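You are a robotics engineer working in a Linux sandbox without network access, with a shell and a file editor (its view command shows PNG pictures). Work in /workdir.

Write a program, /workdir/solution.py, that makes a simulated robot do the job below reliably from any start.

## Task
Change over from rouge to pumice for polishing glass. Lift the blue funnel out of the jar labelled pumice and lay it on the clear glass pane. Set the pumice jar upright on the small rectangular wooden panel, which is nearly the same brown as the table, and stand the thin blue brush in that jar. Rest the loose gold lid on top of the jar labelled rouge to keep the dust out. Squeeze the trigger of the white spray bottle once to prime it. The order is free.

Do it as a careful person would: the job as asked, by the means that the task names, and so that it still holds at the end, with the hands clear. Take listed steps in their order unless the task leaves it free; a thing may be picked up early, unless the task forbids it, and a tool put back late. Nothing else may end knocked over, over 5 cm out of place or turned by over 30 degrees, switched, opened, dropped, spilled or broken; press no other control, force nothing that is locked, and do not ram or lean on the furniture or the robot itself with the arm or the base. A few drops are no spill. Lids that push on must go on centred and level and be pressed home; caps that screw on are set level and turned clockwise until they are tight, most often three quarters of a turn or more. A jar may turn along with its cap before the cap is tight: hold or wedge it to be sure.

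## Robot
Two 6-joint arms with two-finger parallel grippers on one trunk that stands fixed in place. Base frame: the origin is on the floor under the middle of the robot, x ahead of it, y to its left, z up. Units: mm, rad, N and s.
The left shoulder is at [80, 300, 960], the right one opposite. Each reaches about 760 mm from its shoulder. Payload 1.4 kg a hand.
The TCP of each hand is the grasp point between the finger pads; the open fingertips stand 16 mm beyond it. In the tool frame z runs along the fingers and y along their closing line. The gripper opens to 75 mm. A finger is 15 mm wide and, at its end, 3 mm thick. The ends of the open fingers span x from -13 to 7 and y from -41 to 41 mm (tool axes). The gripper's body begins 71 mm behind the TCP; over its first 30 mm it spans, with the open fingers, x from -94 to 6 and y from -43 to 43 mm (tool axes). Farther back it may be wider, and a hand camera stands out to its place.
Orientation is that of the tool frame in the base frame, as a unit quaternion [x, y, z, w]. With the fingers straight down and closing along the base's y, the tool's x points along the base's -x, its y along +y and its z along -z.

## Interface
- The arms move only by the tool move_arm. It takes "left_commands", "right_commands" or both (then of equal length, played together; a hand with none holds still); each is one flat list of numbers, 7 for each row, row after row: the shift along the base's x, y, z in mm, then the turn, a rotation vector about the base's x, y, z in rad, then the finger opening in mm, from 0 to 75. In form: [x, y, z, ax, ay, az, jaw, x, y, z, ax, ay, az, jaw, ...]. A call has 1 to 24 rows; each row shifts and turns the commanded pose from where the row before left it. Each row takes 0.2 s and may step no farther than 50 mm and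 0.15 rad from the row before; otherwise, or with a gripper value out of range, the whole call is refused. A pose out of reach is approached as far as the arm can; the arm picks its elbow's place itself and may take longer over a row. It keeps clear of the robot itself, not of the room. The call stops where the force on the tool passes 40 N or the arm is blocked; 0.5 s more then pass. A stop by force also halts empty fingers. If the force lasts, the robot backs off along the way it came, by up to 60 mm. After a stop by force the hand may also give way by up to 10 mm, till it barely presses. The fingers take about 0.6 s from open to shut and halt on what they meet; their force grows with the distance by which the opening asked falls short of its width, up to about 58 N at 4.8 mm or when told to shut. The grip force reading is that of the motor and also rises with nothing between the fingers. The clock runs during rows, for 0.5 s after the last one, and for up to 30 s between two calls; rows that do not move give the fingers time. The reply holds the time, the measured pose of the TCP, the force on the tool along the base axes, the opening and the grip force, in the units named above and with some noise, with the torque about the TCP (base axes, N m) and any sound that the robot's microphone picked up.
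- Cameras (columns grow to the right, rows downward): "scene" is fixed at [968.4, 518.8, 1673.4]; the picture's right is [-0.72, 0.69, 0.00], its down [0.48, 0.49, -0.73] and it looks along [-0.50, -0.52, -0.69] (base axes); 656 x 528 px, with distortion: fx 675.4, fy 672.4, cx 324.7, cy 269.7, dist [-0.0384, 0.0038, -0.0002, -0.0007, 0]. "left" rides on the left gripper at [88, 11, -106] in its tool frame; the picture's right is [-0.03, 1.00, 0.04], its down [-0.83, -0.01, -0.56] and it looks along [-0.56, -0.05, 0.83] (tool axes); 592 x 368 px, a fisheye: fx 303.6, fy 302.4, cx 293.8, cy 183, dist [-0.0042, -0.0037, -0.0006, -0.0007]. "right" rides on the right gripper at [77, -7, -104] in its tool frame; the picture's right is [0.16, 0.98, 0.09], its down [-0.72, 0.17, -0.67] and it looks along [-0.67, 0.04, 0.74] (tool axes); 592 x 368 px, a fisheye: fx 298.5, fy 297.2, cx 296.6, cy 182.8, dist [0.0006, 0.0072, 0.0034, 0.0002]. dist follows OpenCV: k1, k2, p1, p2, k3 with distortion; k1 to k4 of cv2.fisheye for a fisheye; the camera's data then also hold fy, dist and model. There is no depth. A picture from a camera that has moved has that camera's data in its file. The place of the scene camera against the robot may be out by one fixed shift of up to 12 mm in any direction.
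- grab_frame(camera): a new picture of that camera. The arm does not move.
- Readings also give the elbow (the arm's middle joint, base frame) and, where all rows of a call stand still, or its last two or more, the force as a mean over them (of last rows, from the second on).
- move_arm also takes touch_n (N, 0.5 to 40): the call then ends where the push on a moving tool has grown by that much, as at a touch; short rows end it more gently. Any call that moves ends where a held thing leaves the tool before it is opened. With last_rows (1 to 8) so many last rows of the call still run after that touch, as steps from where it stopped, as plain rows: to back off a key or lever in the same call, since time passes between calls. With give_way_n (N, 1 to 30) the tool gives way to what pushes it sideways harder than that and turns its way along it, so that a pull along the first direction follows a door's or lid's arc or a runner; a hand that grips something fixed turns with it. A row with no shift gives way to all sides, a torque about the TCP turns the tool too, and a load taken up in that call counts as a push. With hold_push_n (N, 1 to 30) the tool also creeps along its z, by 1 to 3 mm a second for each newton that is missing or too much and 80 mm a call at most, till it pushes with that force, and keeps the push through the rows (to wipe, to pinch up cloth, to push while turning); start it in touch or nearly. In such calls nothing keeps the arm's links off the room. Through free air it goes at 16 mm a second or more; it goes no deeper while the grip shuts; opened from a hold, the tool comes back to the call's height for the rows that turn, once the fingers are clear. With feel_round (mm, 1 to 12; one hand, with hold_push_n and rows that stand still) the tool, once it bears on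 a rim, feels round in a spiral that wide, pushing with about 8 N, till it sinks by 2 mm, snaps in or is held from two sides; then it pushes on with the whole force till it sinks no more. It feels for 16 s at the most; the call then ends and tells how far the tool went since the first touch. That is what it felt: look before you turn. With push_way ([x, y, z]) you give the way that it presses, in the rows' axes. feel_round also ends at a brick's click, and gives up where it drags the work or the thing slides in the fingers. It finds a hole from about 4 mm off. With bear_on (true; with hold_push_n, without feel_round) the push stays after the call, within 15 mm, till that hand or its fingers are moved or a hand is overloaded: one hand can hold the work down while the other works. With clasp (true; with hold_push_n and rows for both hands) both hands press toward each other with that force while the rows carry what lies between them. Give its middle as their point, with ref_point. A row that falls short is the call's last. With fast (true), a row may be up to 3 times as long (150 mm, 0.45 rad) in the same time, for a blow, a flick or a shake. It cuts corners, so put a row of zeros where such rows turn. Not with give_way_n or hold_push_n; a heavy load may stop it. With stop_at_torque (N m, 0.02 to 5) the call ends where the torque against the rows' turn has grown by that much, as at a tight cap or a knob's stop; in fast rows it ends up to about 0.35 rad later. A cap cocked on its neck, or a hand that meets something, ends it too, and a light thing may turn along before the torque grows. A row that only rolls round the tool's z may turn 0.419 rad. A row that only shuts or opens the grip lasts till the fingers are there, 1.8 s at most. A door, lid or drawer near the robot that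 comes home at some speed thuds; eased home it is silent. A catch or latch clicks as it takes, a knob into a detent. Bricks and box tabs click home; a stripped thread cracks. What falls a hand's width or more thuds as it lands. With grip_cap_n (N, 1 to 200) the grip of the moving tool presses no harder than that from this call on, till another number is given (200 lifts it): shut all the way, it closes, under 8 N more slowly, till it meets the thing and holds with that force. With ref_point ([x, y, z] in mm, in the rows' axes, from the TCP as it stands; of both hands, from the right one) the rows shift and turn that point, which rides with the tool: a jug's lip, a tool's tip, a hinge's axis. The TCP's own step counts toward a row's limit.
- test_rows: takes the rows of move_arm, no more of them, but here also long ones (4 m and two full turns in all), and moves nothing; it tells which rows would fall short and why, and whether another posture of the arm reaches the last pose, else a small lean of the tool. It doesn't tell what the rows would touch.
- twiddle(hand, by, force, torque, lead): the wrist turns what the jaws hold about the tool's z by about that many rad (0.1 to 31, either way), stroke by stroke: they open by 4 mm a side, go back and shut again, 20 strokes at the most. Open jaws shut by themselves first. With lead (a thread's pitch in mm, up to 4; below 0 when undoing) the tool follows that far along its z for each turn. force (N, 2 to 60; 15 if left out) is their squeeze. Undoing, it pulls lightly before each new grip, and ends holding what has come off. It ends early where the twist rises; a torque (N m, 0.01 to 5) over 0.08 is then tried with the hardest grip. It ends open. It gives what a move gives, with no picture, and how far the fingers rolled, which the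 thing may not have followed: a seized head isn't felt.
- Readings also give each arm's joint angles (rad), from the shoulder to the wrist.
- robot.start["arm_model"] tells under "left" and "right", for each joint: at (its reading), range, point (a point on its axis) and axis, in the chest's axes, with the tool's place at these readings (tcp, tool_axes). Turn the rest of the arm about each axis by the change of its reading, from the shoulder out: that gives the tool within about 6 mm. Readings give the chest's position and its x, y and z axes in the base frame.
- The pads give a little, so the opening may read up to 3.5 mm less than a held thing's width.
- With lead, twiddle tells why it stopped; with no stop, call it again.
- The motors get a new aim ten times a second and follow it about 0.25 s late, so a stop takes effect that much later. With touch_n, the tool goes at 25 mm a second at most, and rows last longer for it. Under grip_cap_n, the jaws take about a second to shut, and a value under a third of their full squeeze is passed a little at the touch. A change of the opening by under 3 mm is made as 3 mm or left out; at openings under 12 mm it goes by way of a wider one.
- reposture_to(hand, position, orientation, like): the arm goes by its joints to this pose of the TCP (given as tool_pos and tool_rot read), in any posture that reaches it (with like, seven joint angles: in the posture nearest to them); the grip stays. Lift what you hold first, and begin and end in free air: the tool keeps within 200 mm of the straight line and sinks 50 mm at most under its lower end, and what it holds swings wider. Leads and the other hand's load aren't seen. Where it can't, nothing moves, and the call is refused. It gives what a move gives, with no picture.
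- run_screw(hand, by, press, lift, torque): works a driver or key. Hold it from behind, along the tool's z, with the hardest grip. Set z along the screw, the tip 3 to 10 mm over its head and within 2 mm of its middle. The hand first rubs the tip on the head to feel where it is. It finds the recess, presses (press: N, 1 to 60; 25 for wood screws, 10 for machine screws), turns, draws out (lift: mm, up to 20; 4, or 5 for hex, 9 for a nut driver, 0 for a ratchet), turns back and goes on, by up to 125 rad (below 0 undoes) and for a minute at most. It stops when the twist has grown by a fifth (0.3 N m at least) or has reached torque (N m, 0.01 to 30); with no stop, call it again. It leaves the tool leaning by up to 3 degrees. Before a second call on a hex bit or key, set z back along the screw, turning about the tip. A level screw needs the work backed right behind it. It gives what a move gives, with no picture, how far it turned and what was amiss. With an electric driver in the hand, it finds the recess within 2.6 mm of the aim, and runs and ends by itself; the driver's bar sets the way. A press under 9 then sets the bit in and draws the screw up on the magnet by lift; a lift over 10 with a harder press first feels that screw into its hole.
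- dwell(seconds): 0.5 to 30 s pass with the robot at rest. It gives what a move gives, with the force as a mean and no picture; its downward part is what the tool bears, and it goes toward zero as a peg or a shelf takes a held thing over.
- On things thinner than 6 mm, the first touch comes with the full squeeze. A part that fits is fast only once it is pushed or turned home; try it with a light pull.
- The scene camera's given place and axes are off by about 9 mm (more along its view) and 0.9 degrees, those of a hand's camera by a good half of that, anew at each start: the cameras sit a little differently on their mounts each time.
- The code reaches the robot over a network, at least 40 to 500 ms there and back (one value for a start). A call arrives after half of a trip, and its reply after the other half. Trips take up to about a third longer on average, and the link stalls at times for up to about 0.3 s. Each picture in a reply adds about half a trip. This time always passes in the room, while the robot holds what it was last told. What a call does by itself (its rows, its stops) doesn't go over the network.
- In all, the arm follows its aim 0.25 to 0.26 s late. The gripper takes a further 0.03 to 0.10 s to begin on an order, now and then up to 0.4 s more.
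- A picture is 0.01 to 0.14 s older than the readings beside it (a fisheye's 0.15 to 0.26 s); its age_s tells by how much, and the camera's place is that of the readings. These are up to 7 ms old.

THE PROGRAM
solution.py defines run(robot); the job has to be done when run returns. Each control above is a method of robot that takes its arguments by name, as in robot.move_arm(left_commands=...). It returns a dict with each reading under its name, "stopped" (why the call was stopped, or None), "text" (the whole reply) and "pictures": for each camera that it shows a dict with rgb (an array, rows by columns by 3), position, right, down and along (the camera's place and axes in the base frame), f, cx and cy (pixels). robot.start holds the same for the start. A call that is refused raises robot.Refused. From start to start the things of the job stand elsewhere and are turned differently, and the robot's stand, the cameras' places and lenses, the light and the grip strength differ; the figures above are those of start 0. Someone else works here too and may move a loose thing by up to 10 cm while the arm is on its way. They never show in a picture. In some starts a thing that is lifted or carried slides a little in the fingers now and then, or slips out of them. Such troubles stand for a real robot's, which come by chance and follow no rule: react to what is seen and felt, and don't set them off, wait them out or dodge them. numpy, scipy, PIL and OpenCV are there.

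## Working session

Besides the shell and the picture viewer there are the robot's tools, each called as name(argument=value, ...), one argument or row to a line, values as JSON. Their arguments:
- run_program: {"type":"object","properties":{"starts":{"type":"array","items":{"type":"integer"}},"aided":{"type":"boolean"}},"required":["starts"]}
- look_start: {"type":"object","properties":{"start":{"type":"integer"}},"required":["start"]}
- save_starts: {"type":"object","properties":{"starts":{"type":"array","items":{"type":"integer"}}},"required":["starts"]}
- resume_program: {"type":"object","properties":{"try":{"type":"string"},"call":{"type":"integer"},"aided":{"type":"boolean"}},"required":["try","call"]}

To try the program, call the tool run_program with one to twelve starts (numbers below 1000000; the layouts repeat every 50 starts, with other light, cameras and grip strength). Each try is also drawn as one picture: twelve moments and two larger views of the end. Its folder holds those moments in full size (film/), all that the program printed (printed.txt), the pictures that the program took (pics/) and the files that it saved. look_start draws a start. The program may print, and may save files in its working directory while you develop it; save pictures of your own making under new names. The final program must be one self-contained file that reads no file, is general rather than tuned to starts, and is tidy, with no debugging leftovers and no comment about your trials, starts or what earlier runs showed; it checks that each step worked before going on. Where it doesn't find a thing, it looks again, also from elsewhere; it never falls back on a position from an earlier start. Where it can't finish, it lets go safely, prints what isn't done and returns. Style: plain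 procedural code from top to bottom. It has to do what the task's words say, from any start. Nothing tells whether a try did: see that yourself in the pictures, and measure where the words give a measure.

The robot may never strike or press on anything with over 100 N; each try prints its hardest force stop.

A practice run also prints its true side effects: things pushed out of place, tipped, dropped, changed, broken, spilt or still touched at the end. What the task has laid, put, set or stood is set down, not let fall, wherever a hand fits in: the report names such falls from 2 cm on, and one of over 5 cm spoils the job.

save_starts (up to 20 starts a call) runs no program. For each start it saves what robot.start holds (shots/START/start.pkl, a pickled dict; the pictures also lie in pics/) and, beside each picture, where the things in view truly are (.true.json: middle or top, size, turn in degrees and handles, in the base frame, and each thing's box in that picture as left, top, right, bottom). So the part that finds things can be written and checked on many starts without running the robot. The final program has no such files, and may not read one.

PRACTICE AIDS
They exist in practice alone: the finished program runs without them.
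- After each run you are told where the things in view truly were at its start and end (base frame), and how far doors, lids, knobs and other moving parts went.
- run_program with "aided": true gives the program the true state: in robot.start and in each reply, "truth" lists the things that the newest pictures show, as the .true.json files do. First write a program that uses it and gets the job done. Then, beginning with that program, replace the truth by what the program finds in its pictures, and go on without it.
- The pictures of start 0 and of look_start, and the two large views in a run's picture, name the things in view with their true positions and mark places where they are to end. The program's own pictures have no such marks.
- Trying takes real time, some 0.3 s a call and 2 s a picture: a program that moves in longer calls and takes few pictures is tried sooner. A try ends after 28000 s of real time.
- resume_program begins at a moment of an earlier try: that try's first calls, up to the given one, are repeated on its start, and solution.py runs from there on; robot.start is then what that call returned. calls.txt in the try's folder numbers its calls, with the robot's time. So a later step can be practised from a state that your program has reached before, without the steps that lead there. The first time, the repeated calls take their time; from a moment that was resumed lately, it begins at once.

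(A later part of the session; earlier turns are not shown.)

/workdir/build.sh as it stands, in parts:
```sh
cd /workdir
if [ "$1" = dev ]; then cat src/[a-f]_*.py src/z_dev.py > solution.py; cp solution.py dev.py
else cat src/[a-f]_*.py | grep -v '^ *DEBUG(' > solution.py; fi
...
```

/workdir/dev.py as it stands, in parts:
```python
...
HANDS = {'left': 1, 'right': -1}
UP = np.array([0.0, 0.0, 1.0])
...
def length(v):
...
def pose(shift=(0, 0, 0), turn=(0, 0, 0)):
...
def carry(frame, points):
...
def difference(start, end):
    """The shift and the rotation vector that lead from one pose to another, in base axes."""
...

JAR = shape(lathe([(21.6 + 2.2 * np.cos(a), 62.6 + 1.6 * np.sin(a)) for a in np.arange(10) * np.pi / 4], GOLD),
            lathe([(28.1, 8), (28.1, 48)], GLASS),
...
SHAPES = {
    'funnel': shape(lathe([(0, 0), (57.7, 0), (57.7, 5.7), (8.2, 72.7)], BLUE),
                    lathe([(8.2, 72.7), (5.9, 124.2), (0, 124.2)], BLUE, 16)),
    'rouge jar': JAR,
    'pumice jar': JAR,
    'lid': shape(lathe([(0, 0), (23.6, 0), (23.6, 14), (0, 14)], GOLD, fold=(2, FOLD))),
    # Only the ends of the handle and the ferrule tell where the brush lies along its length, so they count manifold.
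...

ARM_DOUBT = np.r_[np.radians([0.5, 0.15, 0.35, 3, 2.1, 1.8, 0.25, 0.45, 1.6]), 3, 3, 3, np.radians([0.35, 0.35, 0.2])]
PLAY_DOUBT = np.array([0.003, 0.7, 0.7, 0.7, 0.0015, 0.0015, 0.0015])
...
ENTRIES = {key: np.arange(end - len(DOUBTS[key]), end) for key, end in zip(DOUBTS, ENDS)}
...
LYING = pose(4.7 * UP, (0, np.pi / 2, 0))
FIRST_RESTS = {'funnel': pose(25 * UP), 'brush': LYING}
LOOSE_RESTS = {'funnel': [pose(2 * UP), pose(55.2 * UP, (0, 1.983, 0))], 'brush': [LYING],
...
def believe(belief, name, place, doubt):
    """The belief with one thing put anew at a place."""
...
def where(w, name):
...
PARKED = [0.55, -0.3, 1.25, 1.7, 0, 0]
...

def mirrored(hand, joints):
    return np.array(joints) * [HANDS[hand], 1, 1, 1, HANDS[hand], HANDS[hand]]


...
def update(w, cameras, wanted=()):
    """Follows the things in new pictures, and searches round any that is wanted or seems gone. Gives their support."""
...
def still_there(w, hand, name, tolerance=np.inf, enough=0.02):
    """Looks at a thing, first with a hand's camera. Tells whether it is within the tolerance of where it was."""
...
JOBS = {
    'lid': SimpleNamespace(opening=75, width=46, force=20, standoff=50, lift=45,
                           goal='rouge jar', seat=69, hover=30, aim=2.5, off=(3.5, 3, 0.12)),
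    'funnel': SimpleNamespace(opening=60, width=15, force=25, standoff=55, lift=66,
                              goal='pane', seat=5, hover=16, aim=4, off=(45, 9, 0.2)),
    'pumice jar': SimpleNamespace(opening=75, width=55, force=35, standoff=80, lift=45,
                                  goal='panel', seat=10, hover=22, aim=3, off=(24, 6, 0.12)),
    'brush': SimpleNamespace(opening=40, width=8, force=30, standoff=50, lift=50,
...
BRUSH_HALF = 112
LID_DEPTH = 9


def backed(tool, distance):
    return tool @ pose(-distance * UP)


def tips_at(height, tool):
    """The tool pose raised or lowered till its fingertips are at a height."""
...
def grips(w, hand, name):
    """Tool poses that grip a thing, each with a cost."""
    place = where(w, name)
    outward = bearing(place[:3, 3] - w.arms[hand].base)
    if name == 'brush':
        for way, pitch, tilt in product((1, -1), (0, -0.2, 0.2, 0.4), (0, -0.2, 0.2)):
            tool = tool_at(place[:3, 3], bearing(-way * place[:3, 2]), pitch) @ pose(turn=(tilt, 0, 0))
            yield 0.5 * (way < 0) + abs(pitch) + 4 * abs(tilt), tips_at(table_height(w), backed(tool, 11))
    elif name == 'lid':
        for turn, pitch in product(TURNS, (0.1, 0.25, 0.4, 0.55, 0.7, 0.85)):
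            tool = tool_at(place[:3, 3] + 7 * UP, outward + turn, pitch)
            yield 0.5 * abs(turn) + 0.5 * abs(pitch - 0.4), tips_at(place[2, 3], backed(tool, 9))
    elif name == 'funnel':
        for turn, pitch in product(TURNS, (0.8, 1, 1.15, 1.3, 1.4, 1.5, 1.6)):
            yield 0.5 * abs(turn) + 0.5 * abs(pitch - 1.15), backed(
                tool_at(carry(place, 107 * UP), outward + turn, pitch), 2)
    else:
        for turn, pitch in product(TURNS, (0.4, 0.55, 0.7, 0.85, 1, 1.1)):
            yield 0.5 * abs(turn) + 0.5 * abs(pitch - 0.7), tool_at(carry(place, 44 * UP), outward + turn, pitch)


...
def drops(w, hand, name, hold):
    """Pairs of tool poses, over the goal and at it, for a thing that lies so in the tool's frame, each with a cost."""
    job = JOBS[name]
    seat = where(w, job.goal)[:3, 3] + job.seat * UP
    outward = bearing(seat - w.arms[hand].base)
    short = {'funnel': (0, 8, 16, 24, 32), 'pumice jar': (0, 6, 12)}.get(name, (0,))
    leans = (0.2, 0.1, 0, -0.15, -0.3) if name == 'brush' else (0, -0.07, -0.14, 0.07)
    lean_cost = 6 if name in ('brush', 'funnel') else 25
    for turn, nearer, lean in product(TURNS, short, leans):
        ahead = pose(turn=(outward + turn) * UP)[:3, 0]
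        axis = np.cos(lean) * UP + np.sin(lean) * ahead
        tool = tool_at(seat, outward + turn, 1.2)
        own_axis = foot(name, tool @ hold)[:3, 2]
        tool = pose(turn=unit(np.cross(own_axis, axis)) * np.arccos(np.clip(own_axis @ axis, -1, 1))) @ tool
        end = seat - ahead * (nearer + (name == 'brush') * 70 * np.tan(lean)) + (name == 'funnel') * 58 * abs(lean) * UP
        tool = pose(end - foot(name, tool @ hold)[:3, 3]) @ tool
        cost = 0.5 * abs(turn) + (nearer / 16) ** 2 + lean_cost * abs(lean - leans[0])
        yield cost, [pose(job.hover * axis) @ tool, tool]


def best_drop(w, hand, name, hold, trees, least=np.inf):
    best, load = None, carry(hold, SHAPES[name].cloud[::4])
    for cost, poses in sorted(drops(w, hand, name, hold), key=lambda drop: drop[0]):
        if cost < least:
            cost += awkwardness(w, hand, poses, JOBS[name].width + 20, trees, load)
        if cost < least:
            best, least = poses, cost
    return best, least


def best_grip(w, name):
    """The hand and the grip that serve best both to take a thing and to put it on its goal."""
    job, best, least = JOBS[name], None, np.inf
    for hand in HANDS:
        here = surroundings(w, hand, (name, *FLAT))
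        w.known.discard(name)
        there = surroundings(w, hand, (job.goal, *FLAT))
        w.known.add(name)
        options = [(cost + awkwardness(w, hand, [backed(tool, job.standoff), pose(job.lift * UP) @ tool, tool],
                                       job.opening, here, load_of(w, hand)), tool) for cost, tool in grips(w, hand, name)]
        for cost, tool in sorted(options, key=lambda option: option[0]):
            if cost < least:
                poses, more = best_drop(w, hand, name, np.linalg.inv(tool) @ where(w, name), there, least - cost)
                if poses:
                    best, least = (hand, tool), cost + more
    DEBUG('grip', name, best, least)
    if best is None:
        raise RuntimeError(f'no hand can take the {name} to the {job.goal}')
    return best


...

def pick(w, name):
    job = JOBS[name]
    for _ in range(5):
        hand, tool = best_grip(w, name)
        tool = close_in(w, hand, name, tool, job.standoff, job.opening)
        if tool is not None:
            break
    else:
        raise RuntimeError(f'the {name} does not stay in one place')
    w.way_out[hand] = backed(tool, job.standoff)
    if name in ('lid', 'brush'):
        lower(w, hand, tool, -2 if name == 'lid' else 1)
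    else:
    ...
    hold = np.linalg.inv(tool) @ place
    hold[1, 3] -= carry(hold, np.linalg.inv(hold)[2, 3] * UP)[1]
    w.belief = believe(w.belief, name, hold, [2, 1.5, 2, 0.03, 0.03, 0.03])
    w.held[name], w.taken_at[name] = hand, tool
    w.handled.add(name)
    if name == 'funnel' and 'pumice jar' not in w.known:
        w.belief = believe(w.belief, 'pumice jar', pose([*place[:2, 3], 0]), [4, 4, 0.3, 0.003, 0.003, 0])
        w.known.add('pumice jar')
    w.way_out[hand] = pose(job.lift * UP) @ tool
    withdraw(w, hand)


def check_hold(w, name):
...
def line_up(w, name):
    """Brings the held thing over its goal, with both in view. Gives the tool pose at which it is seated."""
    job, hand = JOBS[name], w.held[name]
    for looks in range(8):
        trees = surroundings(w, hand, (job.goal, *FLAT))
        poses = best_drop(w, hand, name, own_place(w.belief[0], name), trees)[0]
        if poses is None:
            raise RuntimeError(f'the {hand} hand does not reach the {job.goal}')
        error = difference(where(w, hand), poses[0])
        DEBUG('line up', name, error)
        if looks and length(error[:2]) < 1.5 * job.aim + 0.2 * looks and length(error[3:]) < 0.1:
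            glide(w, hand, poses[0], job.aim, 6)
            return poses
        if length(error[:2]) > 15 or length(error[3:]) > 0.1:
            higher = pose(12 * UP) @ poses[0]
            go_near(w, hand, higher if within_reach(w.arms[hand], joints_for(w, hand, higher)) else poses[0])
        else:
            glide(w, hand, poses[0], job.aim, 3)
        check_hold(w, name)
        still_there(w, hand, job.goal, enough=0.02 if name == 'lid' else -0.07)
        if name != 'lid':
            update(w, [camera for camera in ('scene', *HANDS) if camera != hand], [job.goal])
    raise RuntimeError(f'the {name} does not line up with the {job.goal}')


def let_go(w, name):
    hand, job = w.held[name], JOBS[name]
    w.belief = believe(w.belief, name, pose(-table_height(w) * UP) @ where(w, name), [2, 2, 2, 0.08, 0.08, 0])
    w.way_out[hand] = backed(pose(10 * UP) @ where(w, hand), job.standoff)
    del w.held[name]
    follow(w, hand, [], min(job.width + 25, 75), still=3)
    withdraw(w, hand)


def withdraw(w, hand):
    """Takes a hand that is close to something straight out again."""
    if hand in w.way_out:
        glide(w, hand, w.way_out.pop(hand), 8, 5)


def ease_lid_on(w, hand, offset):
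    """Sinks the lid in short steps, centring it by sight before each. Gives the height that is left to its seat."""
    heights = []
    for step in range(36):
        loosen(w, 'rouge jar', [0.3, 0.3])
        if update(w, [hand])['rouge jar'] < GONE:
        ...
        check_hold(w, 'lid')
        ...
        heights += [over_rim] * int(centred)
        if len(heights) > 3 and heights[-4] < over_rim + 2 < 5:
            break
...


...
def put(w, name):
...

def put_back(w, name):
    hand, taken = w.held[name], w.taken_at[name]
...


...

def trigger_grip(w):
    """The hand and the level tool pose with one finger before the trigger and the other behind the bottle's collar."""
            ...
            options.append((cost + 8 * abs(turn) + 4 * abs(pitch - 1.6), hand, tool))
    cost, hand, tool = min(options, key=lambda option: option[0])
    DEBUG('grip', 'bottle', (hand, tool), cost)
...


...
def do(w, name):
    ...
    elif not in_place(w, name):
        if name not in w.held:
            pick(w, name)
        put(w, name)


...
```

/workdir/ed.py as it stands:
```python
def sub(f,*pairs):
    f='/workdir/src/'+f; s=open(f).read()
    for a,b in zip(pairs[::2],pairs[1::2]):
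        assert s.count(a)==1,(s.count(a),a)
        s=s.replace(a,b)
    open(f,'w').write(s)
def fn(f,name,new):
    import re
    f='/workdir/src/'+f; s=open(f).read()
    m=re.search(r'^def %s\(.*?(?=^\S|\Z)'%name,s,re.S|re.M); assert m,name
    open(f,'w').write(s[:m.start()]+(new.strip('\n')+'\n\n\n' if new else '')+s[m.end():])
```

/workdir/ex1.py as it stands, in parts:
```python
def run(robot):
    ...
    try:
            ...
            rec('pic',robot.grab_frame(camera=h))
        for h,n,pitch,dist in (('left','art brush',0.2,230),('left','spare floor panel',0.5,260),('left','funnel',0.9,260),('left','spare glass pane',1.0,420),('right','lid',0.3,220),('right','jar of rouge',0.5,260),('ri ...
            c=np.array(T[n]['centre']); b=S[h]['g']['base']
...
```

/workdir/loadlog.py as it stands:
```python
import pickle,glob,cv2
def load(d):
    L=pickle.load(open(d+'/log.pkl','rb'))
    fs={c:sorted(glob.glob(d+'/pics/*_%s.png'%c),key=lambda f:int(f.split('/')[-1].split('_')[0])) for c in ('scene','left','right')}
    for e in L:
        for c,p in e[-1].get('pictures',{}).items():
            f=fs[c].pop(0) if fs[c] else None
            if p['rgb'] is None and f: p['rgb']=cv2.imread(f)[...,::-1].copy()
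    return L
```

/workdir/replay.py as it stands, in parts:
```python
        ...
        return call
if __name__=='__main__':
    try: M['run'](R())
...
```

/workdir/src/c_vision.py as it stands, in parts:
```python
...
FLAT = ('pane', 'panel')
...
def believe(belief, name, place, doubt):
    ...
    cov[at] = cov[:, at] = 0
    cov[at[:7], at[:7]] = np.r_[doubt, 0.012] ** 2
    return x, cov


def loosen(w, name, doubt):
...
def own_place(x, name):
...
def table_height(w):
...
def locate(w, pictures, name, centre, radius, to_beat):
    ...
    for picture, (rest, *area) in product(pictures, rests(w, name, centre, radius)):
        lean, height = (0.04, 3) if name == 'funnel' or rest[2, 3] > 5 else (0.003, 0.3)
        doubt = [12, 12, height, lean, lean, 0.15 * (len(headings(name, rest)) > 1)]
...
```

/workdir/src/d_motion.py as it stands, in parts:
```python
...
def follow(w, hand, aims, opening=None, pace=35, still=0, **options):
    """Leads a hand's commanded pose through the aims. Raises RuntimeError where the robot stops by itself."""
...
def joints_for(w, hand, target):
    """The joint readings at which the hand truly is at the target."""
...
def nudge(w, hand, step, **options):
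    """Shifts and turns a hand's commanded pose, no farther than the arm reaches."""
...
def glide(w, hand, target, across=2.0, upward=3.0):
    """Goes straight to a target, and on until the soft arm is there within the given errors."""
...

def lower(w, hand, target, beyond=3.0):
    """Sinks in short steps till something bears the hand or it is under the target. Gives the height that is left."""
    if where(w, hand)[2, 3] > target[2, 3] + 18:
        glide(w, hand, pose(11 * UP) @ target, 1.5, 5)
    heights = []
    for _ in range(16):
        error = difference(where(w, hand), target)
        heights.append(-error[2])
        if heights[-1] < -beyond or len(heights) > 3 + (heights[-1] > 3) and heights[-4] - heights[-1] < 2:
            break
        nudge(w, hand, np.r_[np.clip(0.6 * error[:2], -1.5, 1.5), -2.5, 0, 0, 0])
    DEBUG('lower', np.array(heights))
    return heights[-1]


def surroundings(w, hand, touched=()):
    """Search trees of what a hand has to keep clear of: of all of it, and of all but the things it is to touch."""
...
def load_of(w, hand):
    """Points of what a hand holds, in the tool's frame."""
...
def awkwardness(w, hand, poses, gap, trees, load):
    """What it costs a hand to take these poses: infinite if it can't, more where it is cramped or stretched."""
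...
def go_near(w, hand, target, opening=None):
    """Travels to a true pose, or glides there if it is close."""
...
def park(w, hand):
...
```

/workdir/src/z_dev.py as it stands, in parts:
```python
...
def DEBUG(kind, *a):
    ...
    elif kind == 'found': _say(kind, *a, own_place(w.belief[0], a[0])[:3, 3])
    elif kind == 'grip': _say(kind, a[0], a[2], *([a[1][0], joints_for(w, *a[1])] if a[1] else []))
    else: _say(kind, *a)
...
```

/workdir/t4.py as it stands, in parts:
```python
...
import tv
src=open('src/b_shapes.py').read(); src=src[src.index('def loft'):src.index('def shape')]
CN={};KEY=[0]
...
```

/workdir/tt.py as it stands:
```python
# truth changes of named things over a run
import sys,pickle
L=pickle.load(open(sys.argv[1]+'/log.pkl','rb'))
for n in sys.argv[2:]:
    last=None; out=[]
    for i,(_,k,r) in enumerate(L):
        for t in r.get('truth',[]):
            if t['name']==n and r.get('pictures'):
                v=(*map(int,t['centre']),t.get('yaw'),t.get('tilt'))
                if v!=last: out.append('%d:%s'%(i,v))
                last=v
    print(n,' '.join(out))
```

```bash
cd /workdir; cat > plan.py <<'E'
# offline planning test with true places: python3 plan.py names starts reps move
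import sys,pickle,json,glob,time,numpy as np
from types import SimpleNamespace as NS
M={}; exec(open('dev.py').read(),M); M['DEBUG']=lambda *a:last.__setitem__(a[0],a[1:]); last={}
globals().update({k:M[k] for k in ('pose','UP','believe','where','LYING','ENTRIES','ARM_DOUBT','HANDS','mirrored','PARKED','JOBS','length','carry','SHAPES')})
TN=M['_TN']
def truth(s):
    T={}
    for f in glob.glob('shots/%d/**/*.true.json'%s,recursive=True):
        d=json.load(open(f))
        for t in (d if isinstance(d,list) else d.get('things',d)): T[t['name']]=t
    return T
def world(s,stage,rng=None,move=None):
    st=pickle.load(open('shots/%d/start.pkl'%s,'rb')); w=M['wake'](NS(start=st)); T=truth(s)
    w.belief[0][0]=T['lid']['centre'][2]-7
    xy={n:np.array(T[TN[n]]['centre'][:2],float) for n in TN}; xy['funnel']=xy['pumice jar'].copy()
    yaw={n:np.radians(T[TN[n]].get('yaw',0) or 0) for n in TN}
    tr=T.get('spray bottle trigger'); 
    if tr: 
        c=np.array(tr.get('centre') or tr.get('handle') or [0,0,0])[:2]-xy['bottle']
        if c@[np.cos(yaw['bottle']),np.sin(yaw['bottle'])]<0: yaw['bottle']+=np.pi
    else: yaw['bottle']+=np.pi
    order=list(M['STEPS']); done=order[:order.index(stage)]
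    def places(xy):
        P={n:pose([*xy[n],0],yaw[n]*UP)@M['FIRST_RESTS'].get(n,pose()) for n in TN}
        if 'lid' in done: P['lid']=pose([*xy['rouge jar'],69])
        if 'funnel' in done: P['funnel']=pose([*xy['pane'],5])
        if 'pumice jar' in done: P['pumice jar']=pose([*xy['panel'],9])
        return P
    P=places(xy)
    if rng is not None:
        if rng.random()<.5: yaw['brush']+=np.pi
        P=places(xy)
        for h in HANDS: w.belief[0][ENTRIES[h+' arm']]+=ARM_DOUBT*np.clip(rng.normal(size=15),-1.8,1.8)
        for _ in range(100 if move else 0):
            a=rng.uniform(0,6.3); x2=dict(xy); x2[move]=xy[move]+rng.uniform(55,100)*np.array([np.cos(a),np.sin(a)]); Q=places(x2)
            me=carry(Q[move],SHAPES[move].cloud)[:,:2]
            if me[:,0].min()>360 and all(M['cKDTree'](carry(Q[n],SHAPES[n].cloud)[:,:2]).query(me)[0].min()>12 for n in Q if n!=move and length(Q[n][:2,3]-Q[move][:2,3])>1): P=Q; break
    for n in P: w.belief=believe(w.belief,n,P[n],[1]*6); w.known.add(n)
    for h in HANDS: w.joints[h]=mirrored(h,PARKED)
    return w
if __name__=='__main__':
    np.set_printoptions(precision=2,suppress=True,linewidth=200)
    reps=int(sys.argv[3]); mv=sys.argv[4] if len(sys.argv)>4 else None
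    for name in sys.argv[1].split(','):
        t0=time.time(); out=[]; n=bad=0
        for s in eval(sys.argv[2]):
            row=[]
            for r in range(reps):
                w=world(s,name,np.random.default_rng(s*100+r),{'own':name,'goal':JOBS[name].goal if name in JOBS else None,None:None}[mv]); n+=1
                try: h=(M['trigger_grip'](w) if name=='bottle' else M['best_grip'](w,name))[0]; row.append('%s%.1f'%(h[0],last['grip'][2]))
                except RuntimeError: row.append('X(%d,%d)'%tuple(where(w,name if mv!='goal' else JOBS[name].goal)[:2,3])); bad+=1
            out.append('%d: '%s+' '.join(row))
        print(name,mv,'bad %d/%d'%(bad,n),'%.1fs each\n  '%((time.time()-t0)/n),' | '.join(out),flush=True)
E
export OMP_NUM_THREADS=1; python3 -c "
from plan import *
T=truth(0); print(T['spray bottle'],T.get('spray bottle trigger')); w=world(0,'lid'); print(w.arms['left']); print([ (k,v.get('centre'),v.get('size')) for k,v in T.items()])"; (python3 plan.py "lid,bottle,brush" "range(20)" 3 > /tmp/a.txt &  python3 plan.py "funnel,pumice jar" "range(20)" 3 > /tmp/b.txt; wait); cat /tmp/a.txt /tmp/b.txt
```

```text
{'name': 'spray bottle', 'centre': [611.0, -308.0, 1015.0], 'size': [111.0, 58.0, 270.0], 'yaw': -116.0, 'tilt': 0, 'foot_top_z': [880.0, 1149.0], 'box': [-36, 280, 45, 397]} {'name': 'spray bottle trigger', 'centre': [627.0, -275.0, 1105.0], 'handles': [[630.0, -268.0, 1100.0]], 'moves': 'turns', 'axis': [-0.9, 0.44, 0.0], 'pivot': [625.0, -278.0, 1128.0], 'now': -0.0, 'shut_open': [0.0, 20.0]}
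namespace(base=array([ 59.9, 299.9, 960.1]), links=array([263.99380675, 252.23276948,  73.99167757]), offset=np.float64(20.00024189867329), wrist=array([-4.40015616e+01, -2.87808683e-02, -1.66307281e+02]), low=array([-2.99956407, -1.51587079,  0.1       , -1.27572972, -1.51589043,
       -2.03951695]), high=array([2.56294593, 2.03950921, 2.79408992, 1.75605028, 1.51588957,
       2.03946305]))
[('spray bottle trigger', [627.0, -275.0, 1105.0], None), ('funnel', [572.0, -18.0, 968.0], [135.0, 115.0, 125.0]), ('spare glass pane', [734.0, 19.0, 882.0], [150.0, 110.0, 5.0]), ('jar of pumice', [572.0, -8.0, 919.0], [56.0, 56.0, 78.0]), ('spare floor panel', [584.0, 260.0, 885.0], [130.0, 85.0, 10.0]), ('art brush', [421.0, 260.0, 885.0], [225.0, 9.0, 10.0]), ('lid', [471.0, -293.0, 887.0], [47.0, 47.0, 15.0]), ('jar of rouge', [519.0, -156.0, 919.0], [56.0, 56.0, 78.0]), ('open tin of wax', [474.0, 549.0, 890.0], [68.0, 68.0, 20.0]), ('spares drawer', [567.0, 402.0, 741.0], None), ('spray bottle', [611.0, -308.0, 1015.0], [111.0, 58.0, 270.0]), ('cloth drawer', [584.0, -138.0, 741.0], None), ('rubber stamp', [659.0, -434.0, 919.0], [62.0, 32.0, 78.0]), ('brass title plate', [687.0, 476.0, 882.0], [120.0, 70.0, 5.0])]
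lid None bad 0/60 0.1s each
   0: r0.0 r0.1 r0.1 | 1: r0.0 r0.0 r0.0 | 2: r0.2 r0.2 r0.2 | 3: l0.3 l0.3 l0.3 | 4: r0.0 r0.1 r0.0 | 5: r0.0 r0.0 r0.0 | 6: r0.2 r0.2 r0.2 | 7: r0.2 r0.2 r0.1 | 8: r0.1 r0.1 r0.1 | 9: r0.7 r0.7 r0.7 | 10: r0.2 r0.2 r0.2 | 11: r0.0 r0.0 r0.0 | 12: r0.2 r0.4 r0.3 | 13: r0.1 r0.0 r0.1 | 14: r0.1 r0.1 r0.1 | 15: r0.2 r0.2 r0.1 | 16: r0.1 r0.0 r0.0 | 17: r0.0 r0.0 r0.0 | 18: r0.0 r0.0 r0.0 | 19: r0.0 r0.0 r0.0
bottle None bad 0/60 0.0s each
   0: r0.0 r0.0 r0.0 | 1: r0.0 r0.0 r0.0 | 2: r0.0 r0.0 r0.0 | 3: l0.0 l0.0 l0.0 | 4: r0.6 r0.4 r0.9 | 5: r0.0 r0.0 r0.0 | 6: r0.0 r0.0 r0.0 | 7: r0.0 r0.0 r0.0 | 8: r0.1 r0.1 r0.2 | 9: r0.2 r0.2 r0.2 | 10: r0.0 r0.0 r0.0 | 11: r0.0 r0.0 r0.0 | 12: r0.0 r0.0 r0.0 | 13: r0.0 r0.0 r0.0 | 14: r0.0 r0.0 r0.0 | 15: r0.0 r0.0 r0.0 | 16: r0.0 r0.0 r0.0 | 17: r0.1 r0.1 r0.1 | 18: r0.0 r0.0 r0.0 | 19: r0.0 r0.0 r0.0
brush None bad 3/60 0.0s each
   0: l0.0 l0.0 l0.0 | 1: l0.1 l0.1 l0.0 | 2: l0.0 l0.0 l0.0 | 3: X(588,417) X(588,417) X(588,417) | 4: l1.7 l1.5 l2.1 | 5: l0.1 l0.1 l0.0 | 6: l1.2 l1.1 l0.8 | 7: l0.9 l0.2 l0.7 | 8: l0.0 l0.0 l0.0 | 9: l0.0 l0.0 l0.0 | 10: l0.2 l0.8 l0.8 | 11: l0.0 l0.0 l0.0 | 12: l0.5 l0.0 l0.0 | 13: l0.0 l0.0 l0.0 | 14: l0.0 l0.0 l0.0 | 15: l0.3 l0.3 l0.8 | 16: l0.0 l0.0 l0.0 | 17: l0.4 l0.3 l0.8 | 18: l0.1 l0.0 l0.0 | 19: l0.3 l0.7 l0.2
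funnel None bad 0/60 0.8s each
   0: r0.5 l0.2 l0.2 | 1: l0.0 l0.0 l0.0 | 2: l0.5 l0.4 l1.6 | 3: l2.1 l2.1 l2.2 | 4: l3.2 l2.1 l3.6 | 5: l0.0 l0.0 l0.1 | 6: r0.3 r0.9 r0.4 | 7: l0.2 l0.2 l0.2 | 8: l0.7 l0.6 l0.3 | 9: l0.1 l0.1 l0.1 | 10: l0.1 l0.5 l0.5 | 11: l0.3 l0.1 l0.3 | 12: l2.3 l1.7 l1.2 | 13: l0.3 l0.4 l0.1 | 14: l0.4 l0.6 l0.3 | 15: l0.1 l0.1 l0.2 | 16: l1.2 l0.8 l1.6 | 17: l0.2 l0.1 l0.1 | 18: l0.3 l0.2 l0.3 | 19: l0.1 l0.1 l0.1
pumice jar None bad 0/60 0.1s each
   0: l0.1 l0.1 l0.1 | 1: l0.2 l0.2 l0.2 | 2: l0.2 l0.2 l0.3 | 3: l1.6 l1.6 l1.6 | 4: l2.1 l1.5 l2.5 | 5: l0.1 l0.1 l0.1 | 6: l0.6 l0.1 l0.1 | 7: l0.1 l0.1 l0.1 | 8: l0.2 l0.2 l0.2 | 9: l0.1 l0.1 l0.1 | 10: l0.2 l0.2 l0.2 | 11: l0.1 l0.1 l0.1 | 12: l0.2 l0.2 l0.2 | 13: l0.1 l0.1 l0.1 | 14: l0.2 l0.2 l0.2 | 15: l0.2 l0.2 l0.2 | 16: l0.1 l0.1 l0.1 | 17: l0.2 l0.2 l0.2 | 18: l0.2 l0.2 l0.2 | 19: l0.1 l0.1 l0.1
```

```bash
cd /workdir; export OMP_NUM_THREADS=1; ( (python3 plan.py "lid,bottle,brush,pumice jar" "range(20)" 4 own; python3 plan.py "lid,pumice jar" "range(20)" 4 goal) > /tmp/a.txt &  python3 plan.py "funnel" "range(20)" 4 goal > /tmp/b.txt; wait); cat /tmp/a.txt /tmp/b.txt | sed -E 's/[lr][01]\.[0-9] ?//g; s/[0-9]+: \| //g'; grep -l MOVED runs/*/dbg.txt; grep -il "someone\|moved" runs/*/* 2>/dev/null | head; ls runs/012_start0
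```

```text
lid own bad 0/80 0.1s each
   14: r2.6 | 19: 
bottle own bad 0/80 0.0s each
   19: 
brush own bad 12/80 0.1s each
   3: X(644,393) X(650,381) X(561,336) X(558,351) | 4: X(545,84) X(550,255) X(587,130) | 7: l2.6 | 15: l4.3 X(550,234) l2.1 | 17: X(549,130) X(565,205) X(533,119) X(555,193) | 19: 
pumice jar own bad 0/80 0.1s each
   4: l2.8 l2.5 | 19: 
lid goal bad 0/80 0.1s each
   1: r2.1 | 2: l2.6 r2.6 | 12: l2.5 | 19: 
pumice jar goal bad 2/80 0.2s each
   3: l4.9 l5.0 X(768,530) l5.9 | 4: X(792,299) l5.2 | 19: 
funnel goal bad 8/80 1.3s each
   0: l3.0 r3.0 | 2: l3.0 X(847,81) X(857,67) | 3: X(886,248) X(892,236) X(923,289) | 4: X(836,-16) l5.3 X(845,-1) X(878,29) | 7: l4.0 | 8: r7.9 | 9: l4.3 l2.0 | 10: l3.5 | 12: l4.6 | 18: l2.2 l2.1 | 19: 
runs/009_start0/dbg.txt
runs/009_start1/dbg.txt
runs/009_start6/dbg.txt
runs/012_start0/dbg.txt
runs/012_start3/dbg.txt
runs/012_start6/dbg.txt
runs/012_start7/dbg.txt
runs/007_start2/solution.py
runs/007_start4/dev.py
runs/007_start4/solution.py
runs/008_start0/solution.py
runs/008_start1/solution.py
runs/008_start3/solution.py
runs/008_start5/solution.py
runs/008_start54/solution.py
runs/008_start6/solution.py
runs/009_start0/dbg.log.json
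calls.txt
dbg.log.json
dbg.txt
film
film.png
log.pkl
pics
printed.txt
snaps.pkl
solution.py
```

```bash
cd /workdir; export OMP_NUM_THREADS=1; for s in 0 6 7; do python3 raw.py runs/012_start$s | awk '{for(i=NF-11;i<=NF;i++)printf $i" ";print ""}'; sed 's/,\? play \[[^]]*\]//' runs/012_start$s/dbg.txt | sed -n '/seated brush/,$p' | cut -c1-170 | head -14; python3 tt.py runs/012_start$s "art brush" | tail -c 150; done; python3 ov.py runs/012_start0 174,175,178,179 1.5
```

```text
127r 140l 142l 145l 158l 159s 160r 174l 175s 178s 179l 180r 
170 seated brush 0.93
      saw BRUSH -0.02 [593.0 260.6 125.4]
      saw rouge jar -0.06, BRUSH -0.10 [609.0 262.4 114.0] MOVED 0.20
175 in place brush [-24.4 -3.1 -1.2] 0.46
175 in place pumice jar [0.98 0.26 -0.20] 0.02
180 in place funnel [-3.7 1.7 -0.04] 0.01
180 end cpu 102.94
art brush 0:(421, 260, 885, 80.0, 0) 158:(609, 255, 1108, 172.0, 81) 174:(611, 262, 995, -176.0, 65)
406r 408l 410l 411s 413l 416l 419l 421l 424s 440s 441l 442r 
220 seated brush 6.33
      saw BRUSH -0.01 [652.5 186.5 131.3]
      saw rouge jar -0.06, BRUSH -0.11 [643.4 283.1 4.7] MOVED 0.24
225 trouble the brush is not in its place
225 in place pumice jar [0.68 -0.79 -0.02] 0.01
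225 grip brush inf
225 trouble no hand can take the brush to the pumice jar
225 grip brush inf
225 trouble no hand can take the brush to the pumice jar
230 in place lid [-10.3 -4.7 0.65] 0.05
230 grip lid 1.12 right [0.27 0.56 1.0 0.88 0.02 -0.03]
      saw brush -0.14, LID 0.35 [568.3 -150.6 69.7]
      saw brush -0.14, LID 0.34 [568.6 -150.9 69.8]
240 lower [11.6 12.7 11.8 5.6 0.85]
art brush 0:(506, 77, 887, 73.0, 0) 207:(666, 176, 1110, 168.0, 79) 212:(671, 178, 1095, 170.0, 80) 224:(669, 178, 998, 166.0, 66)
230r 245l 247l 249l 263l 264s 265r 281l 282s 285s 286l 287r 
277 seated brush 0.91
      saw BRUSH -0.04 [575.8 282.3 125.5]
      saw BRUSH -0.09 [593.1 278.4 114.1] MOVED 0.24
282 in place brush [-23.7 -2.1 -1.2] 0.45
282 in place pumice jar [6.0 0.23 -0.68] 0.00
287 in place lid [0.77 -1.1 1.3] 0.03
287 in place funnel [1.6 -0.69 0.05] 0.01
287 in place brush [-23.4 1.2 0.20] 0.45
287 end cpu 123.47
art brush 0:(478, 377, 887, -133.0, 0) 263:(593, 284, 1097, -178.0, 78) 264:(593, 284, 1097, -179.0, 78) 281:(592, 280, 997, 177.0, 65)
```

View /workdir/v/a.png

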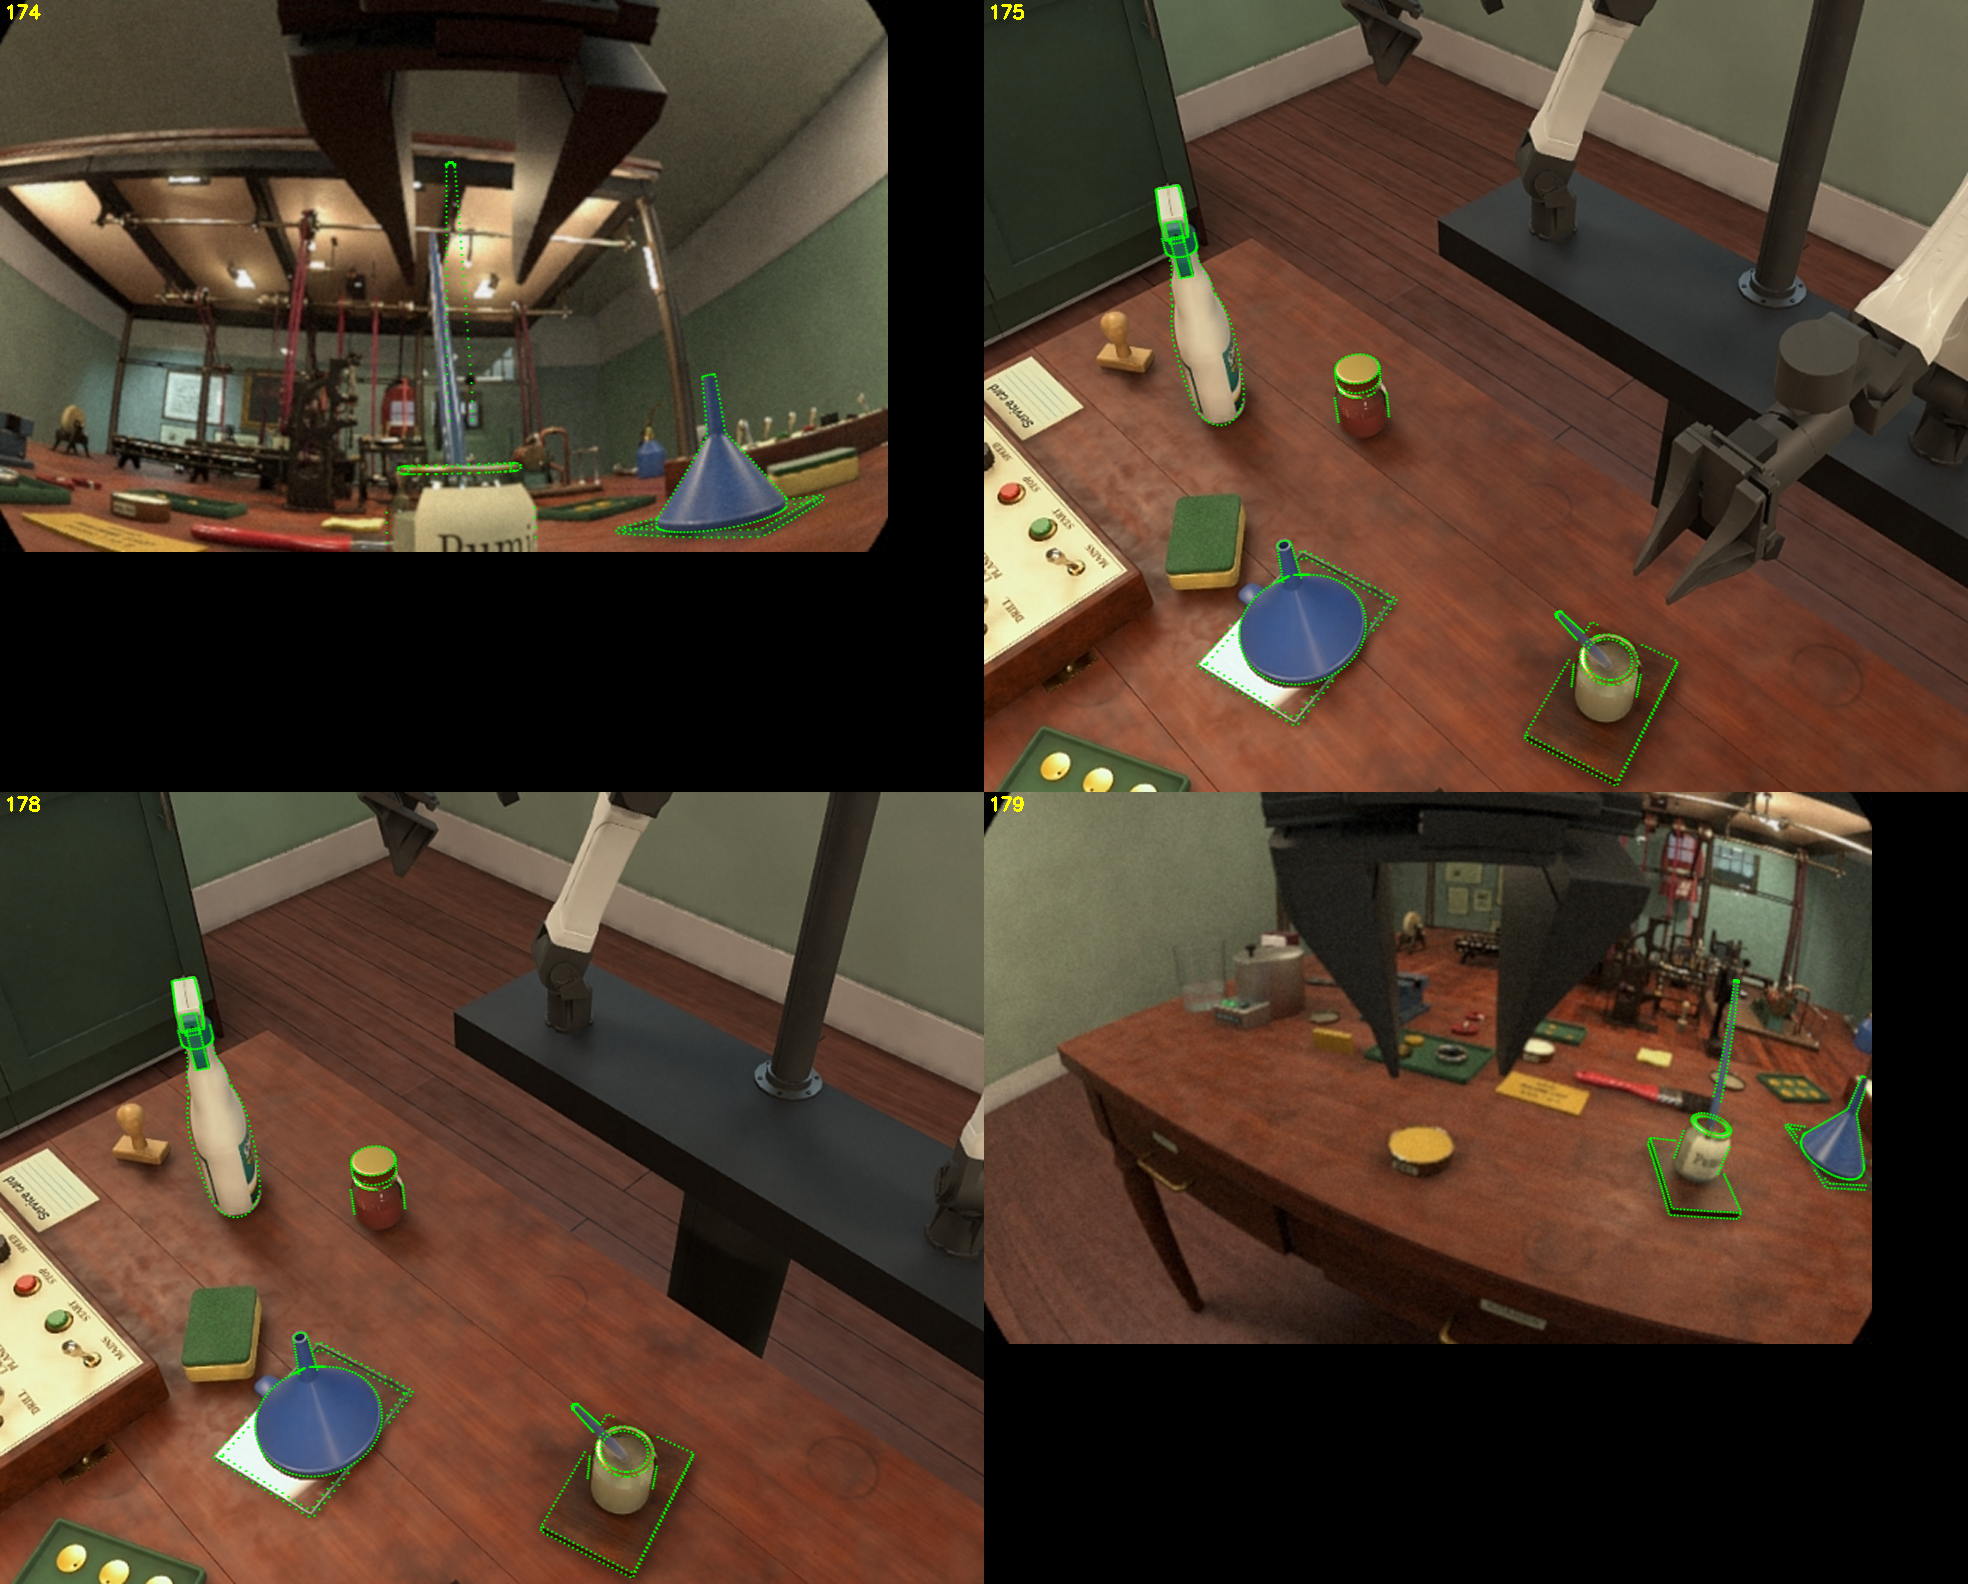

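```bash
cd /workdir; export OMP_NUM_THREADS=1
python3 - <<'E'
from ed import *
sub('b_shapes.py',"(21.6 + 2.2 * np.cos(a), 62.6","(21.7 + 2.2 * np.cos(a), 62.6","[(0, 0), (23.6, 0), (23.6, 14), (0, 14)]","[(0, 0), (23.45, 0), (23.45, 14), (0, 14)]")
sub('c_vision.py',"np.r_[doubt, 0.012]","np.r_[doubt, 0.008]",
"lean, height = (0.04, 3) if name == 'funnel' or rest[2, 3] > 5 else (0.003, 0.3)","lean, height = (0.04, 3) if name in ('funnel', *w.handled) else (0.003, 0.3)")
fn('d_motion.py','lower','''
def lower(w, hand, target, beyond=3.0):
    """Sinks in short steps till something bears the hand or it is under the target. Gives the height that is left."""
    if where(w, hand)[2, 3] > target[2, 3] + 18:
        glide(w, hand, pose(11 * UP) @ target, 1.5, 5)
    heights = []
    for _ in range(24):
        error = difference(where(w, hand), target)
        heights.append(-error[2])
        patience = 8 if heights[-1] > 3 else 4
        if heights[-1] < -beyond or len(heights) >= patience and heights[-patience] - heights[-1] < 2:
            break
        nudge(w, hand, np.r_[np.clip(0.6 * error[:2], -1.5, 1.5), -2.5, 0, 0, 0])
    DEBUG('lower', np.array(heights))
    return heights[-1]
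''')
sub('f_job.py',"off=(3.5, 3, 0.12)","off=(25, 5, 0.13)",
"product((1, -1), (0, -0.2, 0.2, 0.4), (0, -0.2, 0.2))","product((1, -1), (0, -0.2, 0.2, 0.3, 0.4, 0.6, 0.75, 0.9), (0, -0.2, 0.2))",
"tips_at(table_height(w), backed(tool, 11))","tips_at(place[2, 3] - 4.7, backed(tool, 11))",
"(0, 8, 16, 24, 32), 'pumice jar': (0, 6, 12)}","(0, 8, 16, 24, 32, 42), 'pumice jar': (0, 6, 12, 18)}",
"off=(45, 9, 0.2)","off=(52, 9, 0.2)","off=(24, 6, 0.12)","off=(28, 6, 0.12)",
"if len(heights) > 3 and heights[-4] < over_rim + 2 < 5:","if len(heights) > 5 and heights[-6] < over_rim + 2 < 5:")
fn('f_job.py','best_grip','''
def grip_options(w, hand, name, shift=(0, 0, 0)):
    """Costs and grips, the best first, with which a hand can take a thing and move it by a shift."""
    job, trees, options = JOBS[name], surroundings(w, hand, (name, *FLAT)), []
    for cost, tool in grips(w, hand, name):
        poses = [backed(tool, job.standoff), backed(tool, job.standoff / 2), pose(job.lift * UP) @ tool, tool,
                 pose(shift) @ tool]
        options.append((cost + awkwardness(w, hand, poses, job.opening, trees, load_of(w, hand)), hand, tool))
    return sorted(options, key=cost_of)


def best_grip(w, name):
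    """The cost, the hand and the grip that serve best both to take a thing and to put it on its goal."""
    best = np.inf, None, None
    for hand in HANDS:
        w.known.discard(name)
        trees = surroundings(w, hand, (JOBS[name].goal, *FLAT))
        w.known.add(name)
        for cost, _, tool in grip_options(w, hand, name):
            if cost < best[0]:
                more, poses = best_drop(w, hand, name, np.linalg.inv(tool) @ where(w, name), trees, best[0] - cost)
                if poses:
                    best = cost + more, hand, tool
    return best


def plan_pick(w, name):
    """Gives the hand, the grip and, where the brush lies too far off to be stood up, the shift that draws it nearer."""
    plans, belief = [(*best_grip(w, name), None)], w.belief
    if name == 'brush' and cost_of(plans[0]) > 2.5:
        for distance in (50, -50, 75, -75, 100, -100, 130, -130):
            shift = distance * where(w, name)[:3, 2] * [1, 1, 0]
            if where(w, name)[0, 3] + shift[0] > NEAREST_ON_TABLE:
                cost, hand, tool = min((grip_options(w, hand, name, shift)[0] for hand in HANDS), key=cost_of)
                w.belief = believe(belief, name, pose(shift) @ own_place(belief[0], name), [0] * 6)
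                plans.append((cost + best_grip(w, name)[0] + abs(distance) / 100, hand, tool, shift))
                w.belief = belief
    cost, *plan = min(plans, key=cost_of)
    DEBUG('grip', name, plan, cost)
    if cost == np.inf:
        raise RuntimeError(f'no hand can take the {name} to the {JOBS[name].goal}')
    return plan
''')
sub('f_job.py',"""    best, load = None, carry(hold, SHAPES[name].cloud[::4])
    for cost, poses in sorted(drops(w, hand, name, hold), key=lambda drop: drop[0]):""",
"""    best, load = None, carry(hold, SHAPES[name].cloud[::4])
    for cost, poses in sorted(drops(w, hand, name, hold), key=cost_of):""",
"            best, least = poses, cost\n    return best, least","            best, least = poses, cost\n    return least, best",
"own_place(w.belief[0], name), trees)[0]","own_place(w.belief[0], name), trees)[1]",
"def backed(tool","def cost_of(option):\n    return option[0]\n\n\ndef backed(tool",
"LID_DEPTH = 9\n","LID_DEPTH = 9\nNEAREST_ON_TABLE = 400\n",
"min(options, key=lambda option: option[0])","min(options, key=cost_of)",
"""def pick(w, name):
    job = JOBS[name]
    for _ in range(5):
        hand, tool = best_grip(w, name)""",'''def pick(w, name):
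    """Takes a thing up. Gives the shift by which it has to be drawn nearer first, if any."""
    job = JOBS[name]
    for _ in range(5):
        hand, tool, shift = plan_pick(w, name)''',
"""    w.way_out[hand] = pose(job.lift * UP) @ tool
    withdraw(w, hand)
""","""    w.way_out[hand] = pose(job.lift * UP) @ tool
    withdraw(w, hand)
    return shift
""",
"""    let_go(w, name)
    still_there(w, hand, name)
""","""    let_go(w, name)
    loosen(w, job.goal, [2, 2])
    if name == 'brush':
        park(w, hand)
        update(w, ['scene', *HANDS], [name])
    else:
        still_there(w, hand, name)
""",
"""        if name not in w.held:
            pick(w, name)
        put(w, name)
""","""        shift = None if name in w.held else pick(w, name)
        if shift is None:
            put(w, name)
        else:
            put_back(w, name, shift)
""")
fn('f_job.py','put_back','''
def put_back(w, name, shift=(0, 0, 0)):
    hand, taken = w.held[name], pose(shift) @ w.taken_at[name]
    go_near(w, hand, pose(JOBS[name].lift * UP) @ taken)
    check_hold(w, name)
    lower(w, hand, taken, 0)
    let_go(w, name)
''')
fn('f_job.py','let_go','''
def let_go(w, name):
    """Opens the fingers and takes them off a thing: backward, or more upward where other things stand behind."""
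    hand, job = w.held[name], JOBS[name]
    w.belief = believe(w.belief, name, pose(-table_height(w) * UP) @ where(w, name), [2, 2, 2, 0.08, 0.08, 0.03])
    del w.held[name]
    follow(w, hand, [], min(job.width + 25, 75), still=3)
    tool, trees, ways = where(w, hand), surroundings(w, hand, (name, job.goal, *FLAT)), []
    for back, up in ((1, 10), (0.8, 30), (0.5, 50), (0.1, 60)):
        poses = [backed(pose(part * up * UP) @ tool, part * back * job.standoff) for part in (0.33, 0.67, 1)]
        ways.append((awkwardness(w, hand, poses, w.gaps[hand], trees, load_of(w, hand)) - 0.3 * back, poses[-1]))
    w.way_out[hand] = min(ways, key=cost_of)[1]
    withdraw(w, hand)
''')
sub('z_dev.py',"*([a[1][0], joints_for(w, *a[1])] if a[1] else []))","*([a[1][0], joints_for(w, *a[1][:2]), *a[1][2:]] if a[1][0] else []))")
E
bash build.sh dev; sed -i "s/h=(M\['trigger_grip'\](w) if name=='bottle' else M\['best_grip'\](w,name))\[0\]; row.append('%s%.1f'%(h\[0\],last\['grip'\]\[2\]))/p=(M['trigger_grip'](w) if name=='bottle' else M['plan_pick'](w,name)); row.append('%s%.1f'%(p[0][0],last['grip'][2])+('S%d'%length(p[2]) if len(p)>2 and p[2] is not None else ''))/" plan.py; (python3 plan.py brush "range(20)" 3 >/tmp/a.txt & python3 plan.py brush "range(20)" 8 own > /tmp/b.txt; wait);  cat /tmp/a.txt /tmp/b.txt | sed -E 's/[lr][01]\.[0-9]( |$)//g; s/[0-9]+: \| //g'
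```

```text
1437 solution.py
brush None bad 0/60 0.2s each
   3: l2.3S99 l3.3S100 l2.5S99 | 4: l2.1 | 19: 
brush own bad 2/160 0.3s each
   3: l3.8S129 l5.1S130 l1.9S74 l3.0S75 l1.9S74 l2.2S99 l4.0S130 X(682,395) | 4: l2.7S129 l2.6S50 l2.3S99 l3.9S130 | 6: X(581,12) | 7: l2.6 l2.2 l2.4 | 15: l1.5S50 l2.3 l2.1 l2.1 l2.1 | 17: l1.8S75 l2.4 l2.4S50 l2.5S50 l1.8S75 l2.6S50 | 19: 
```

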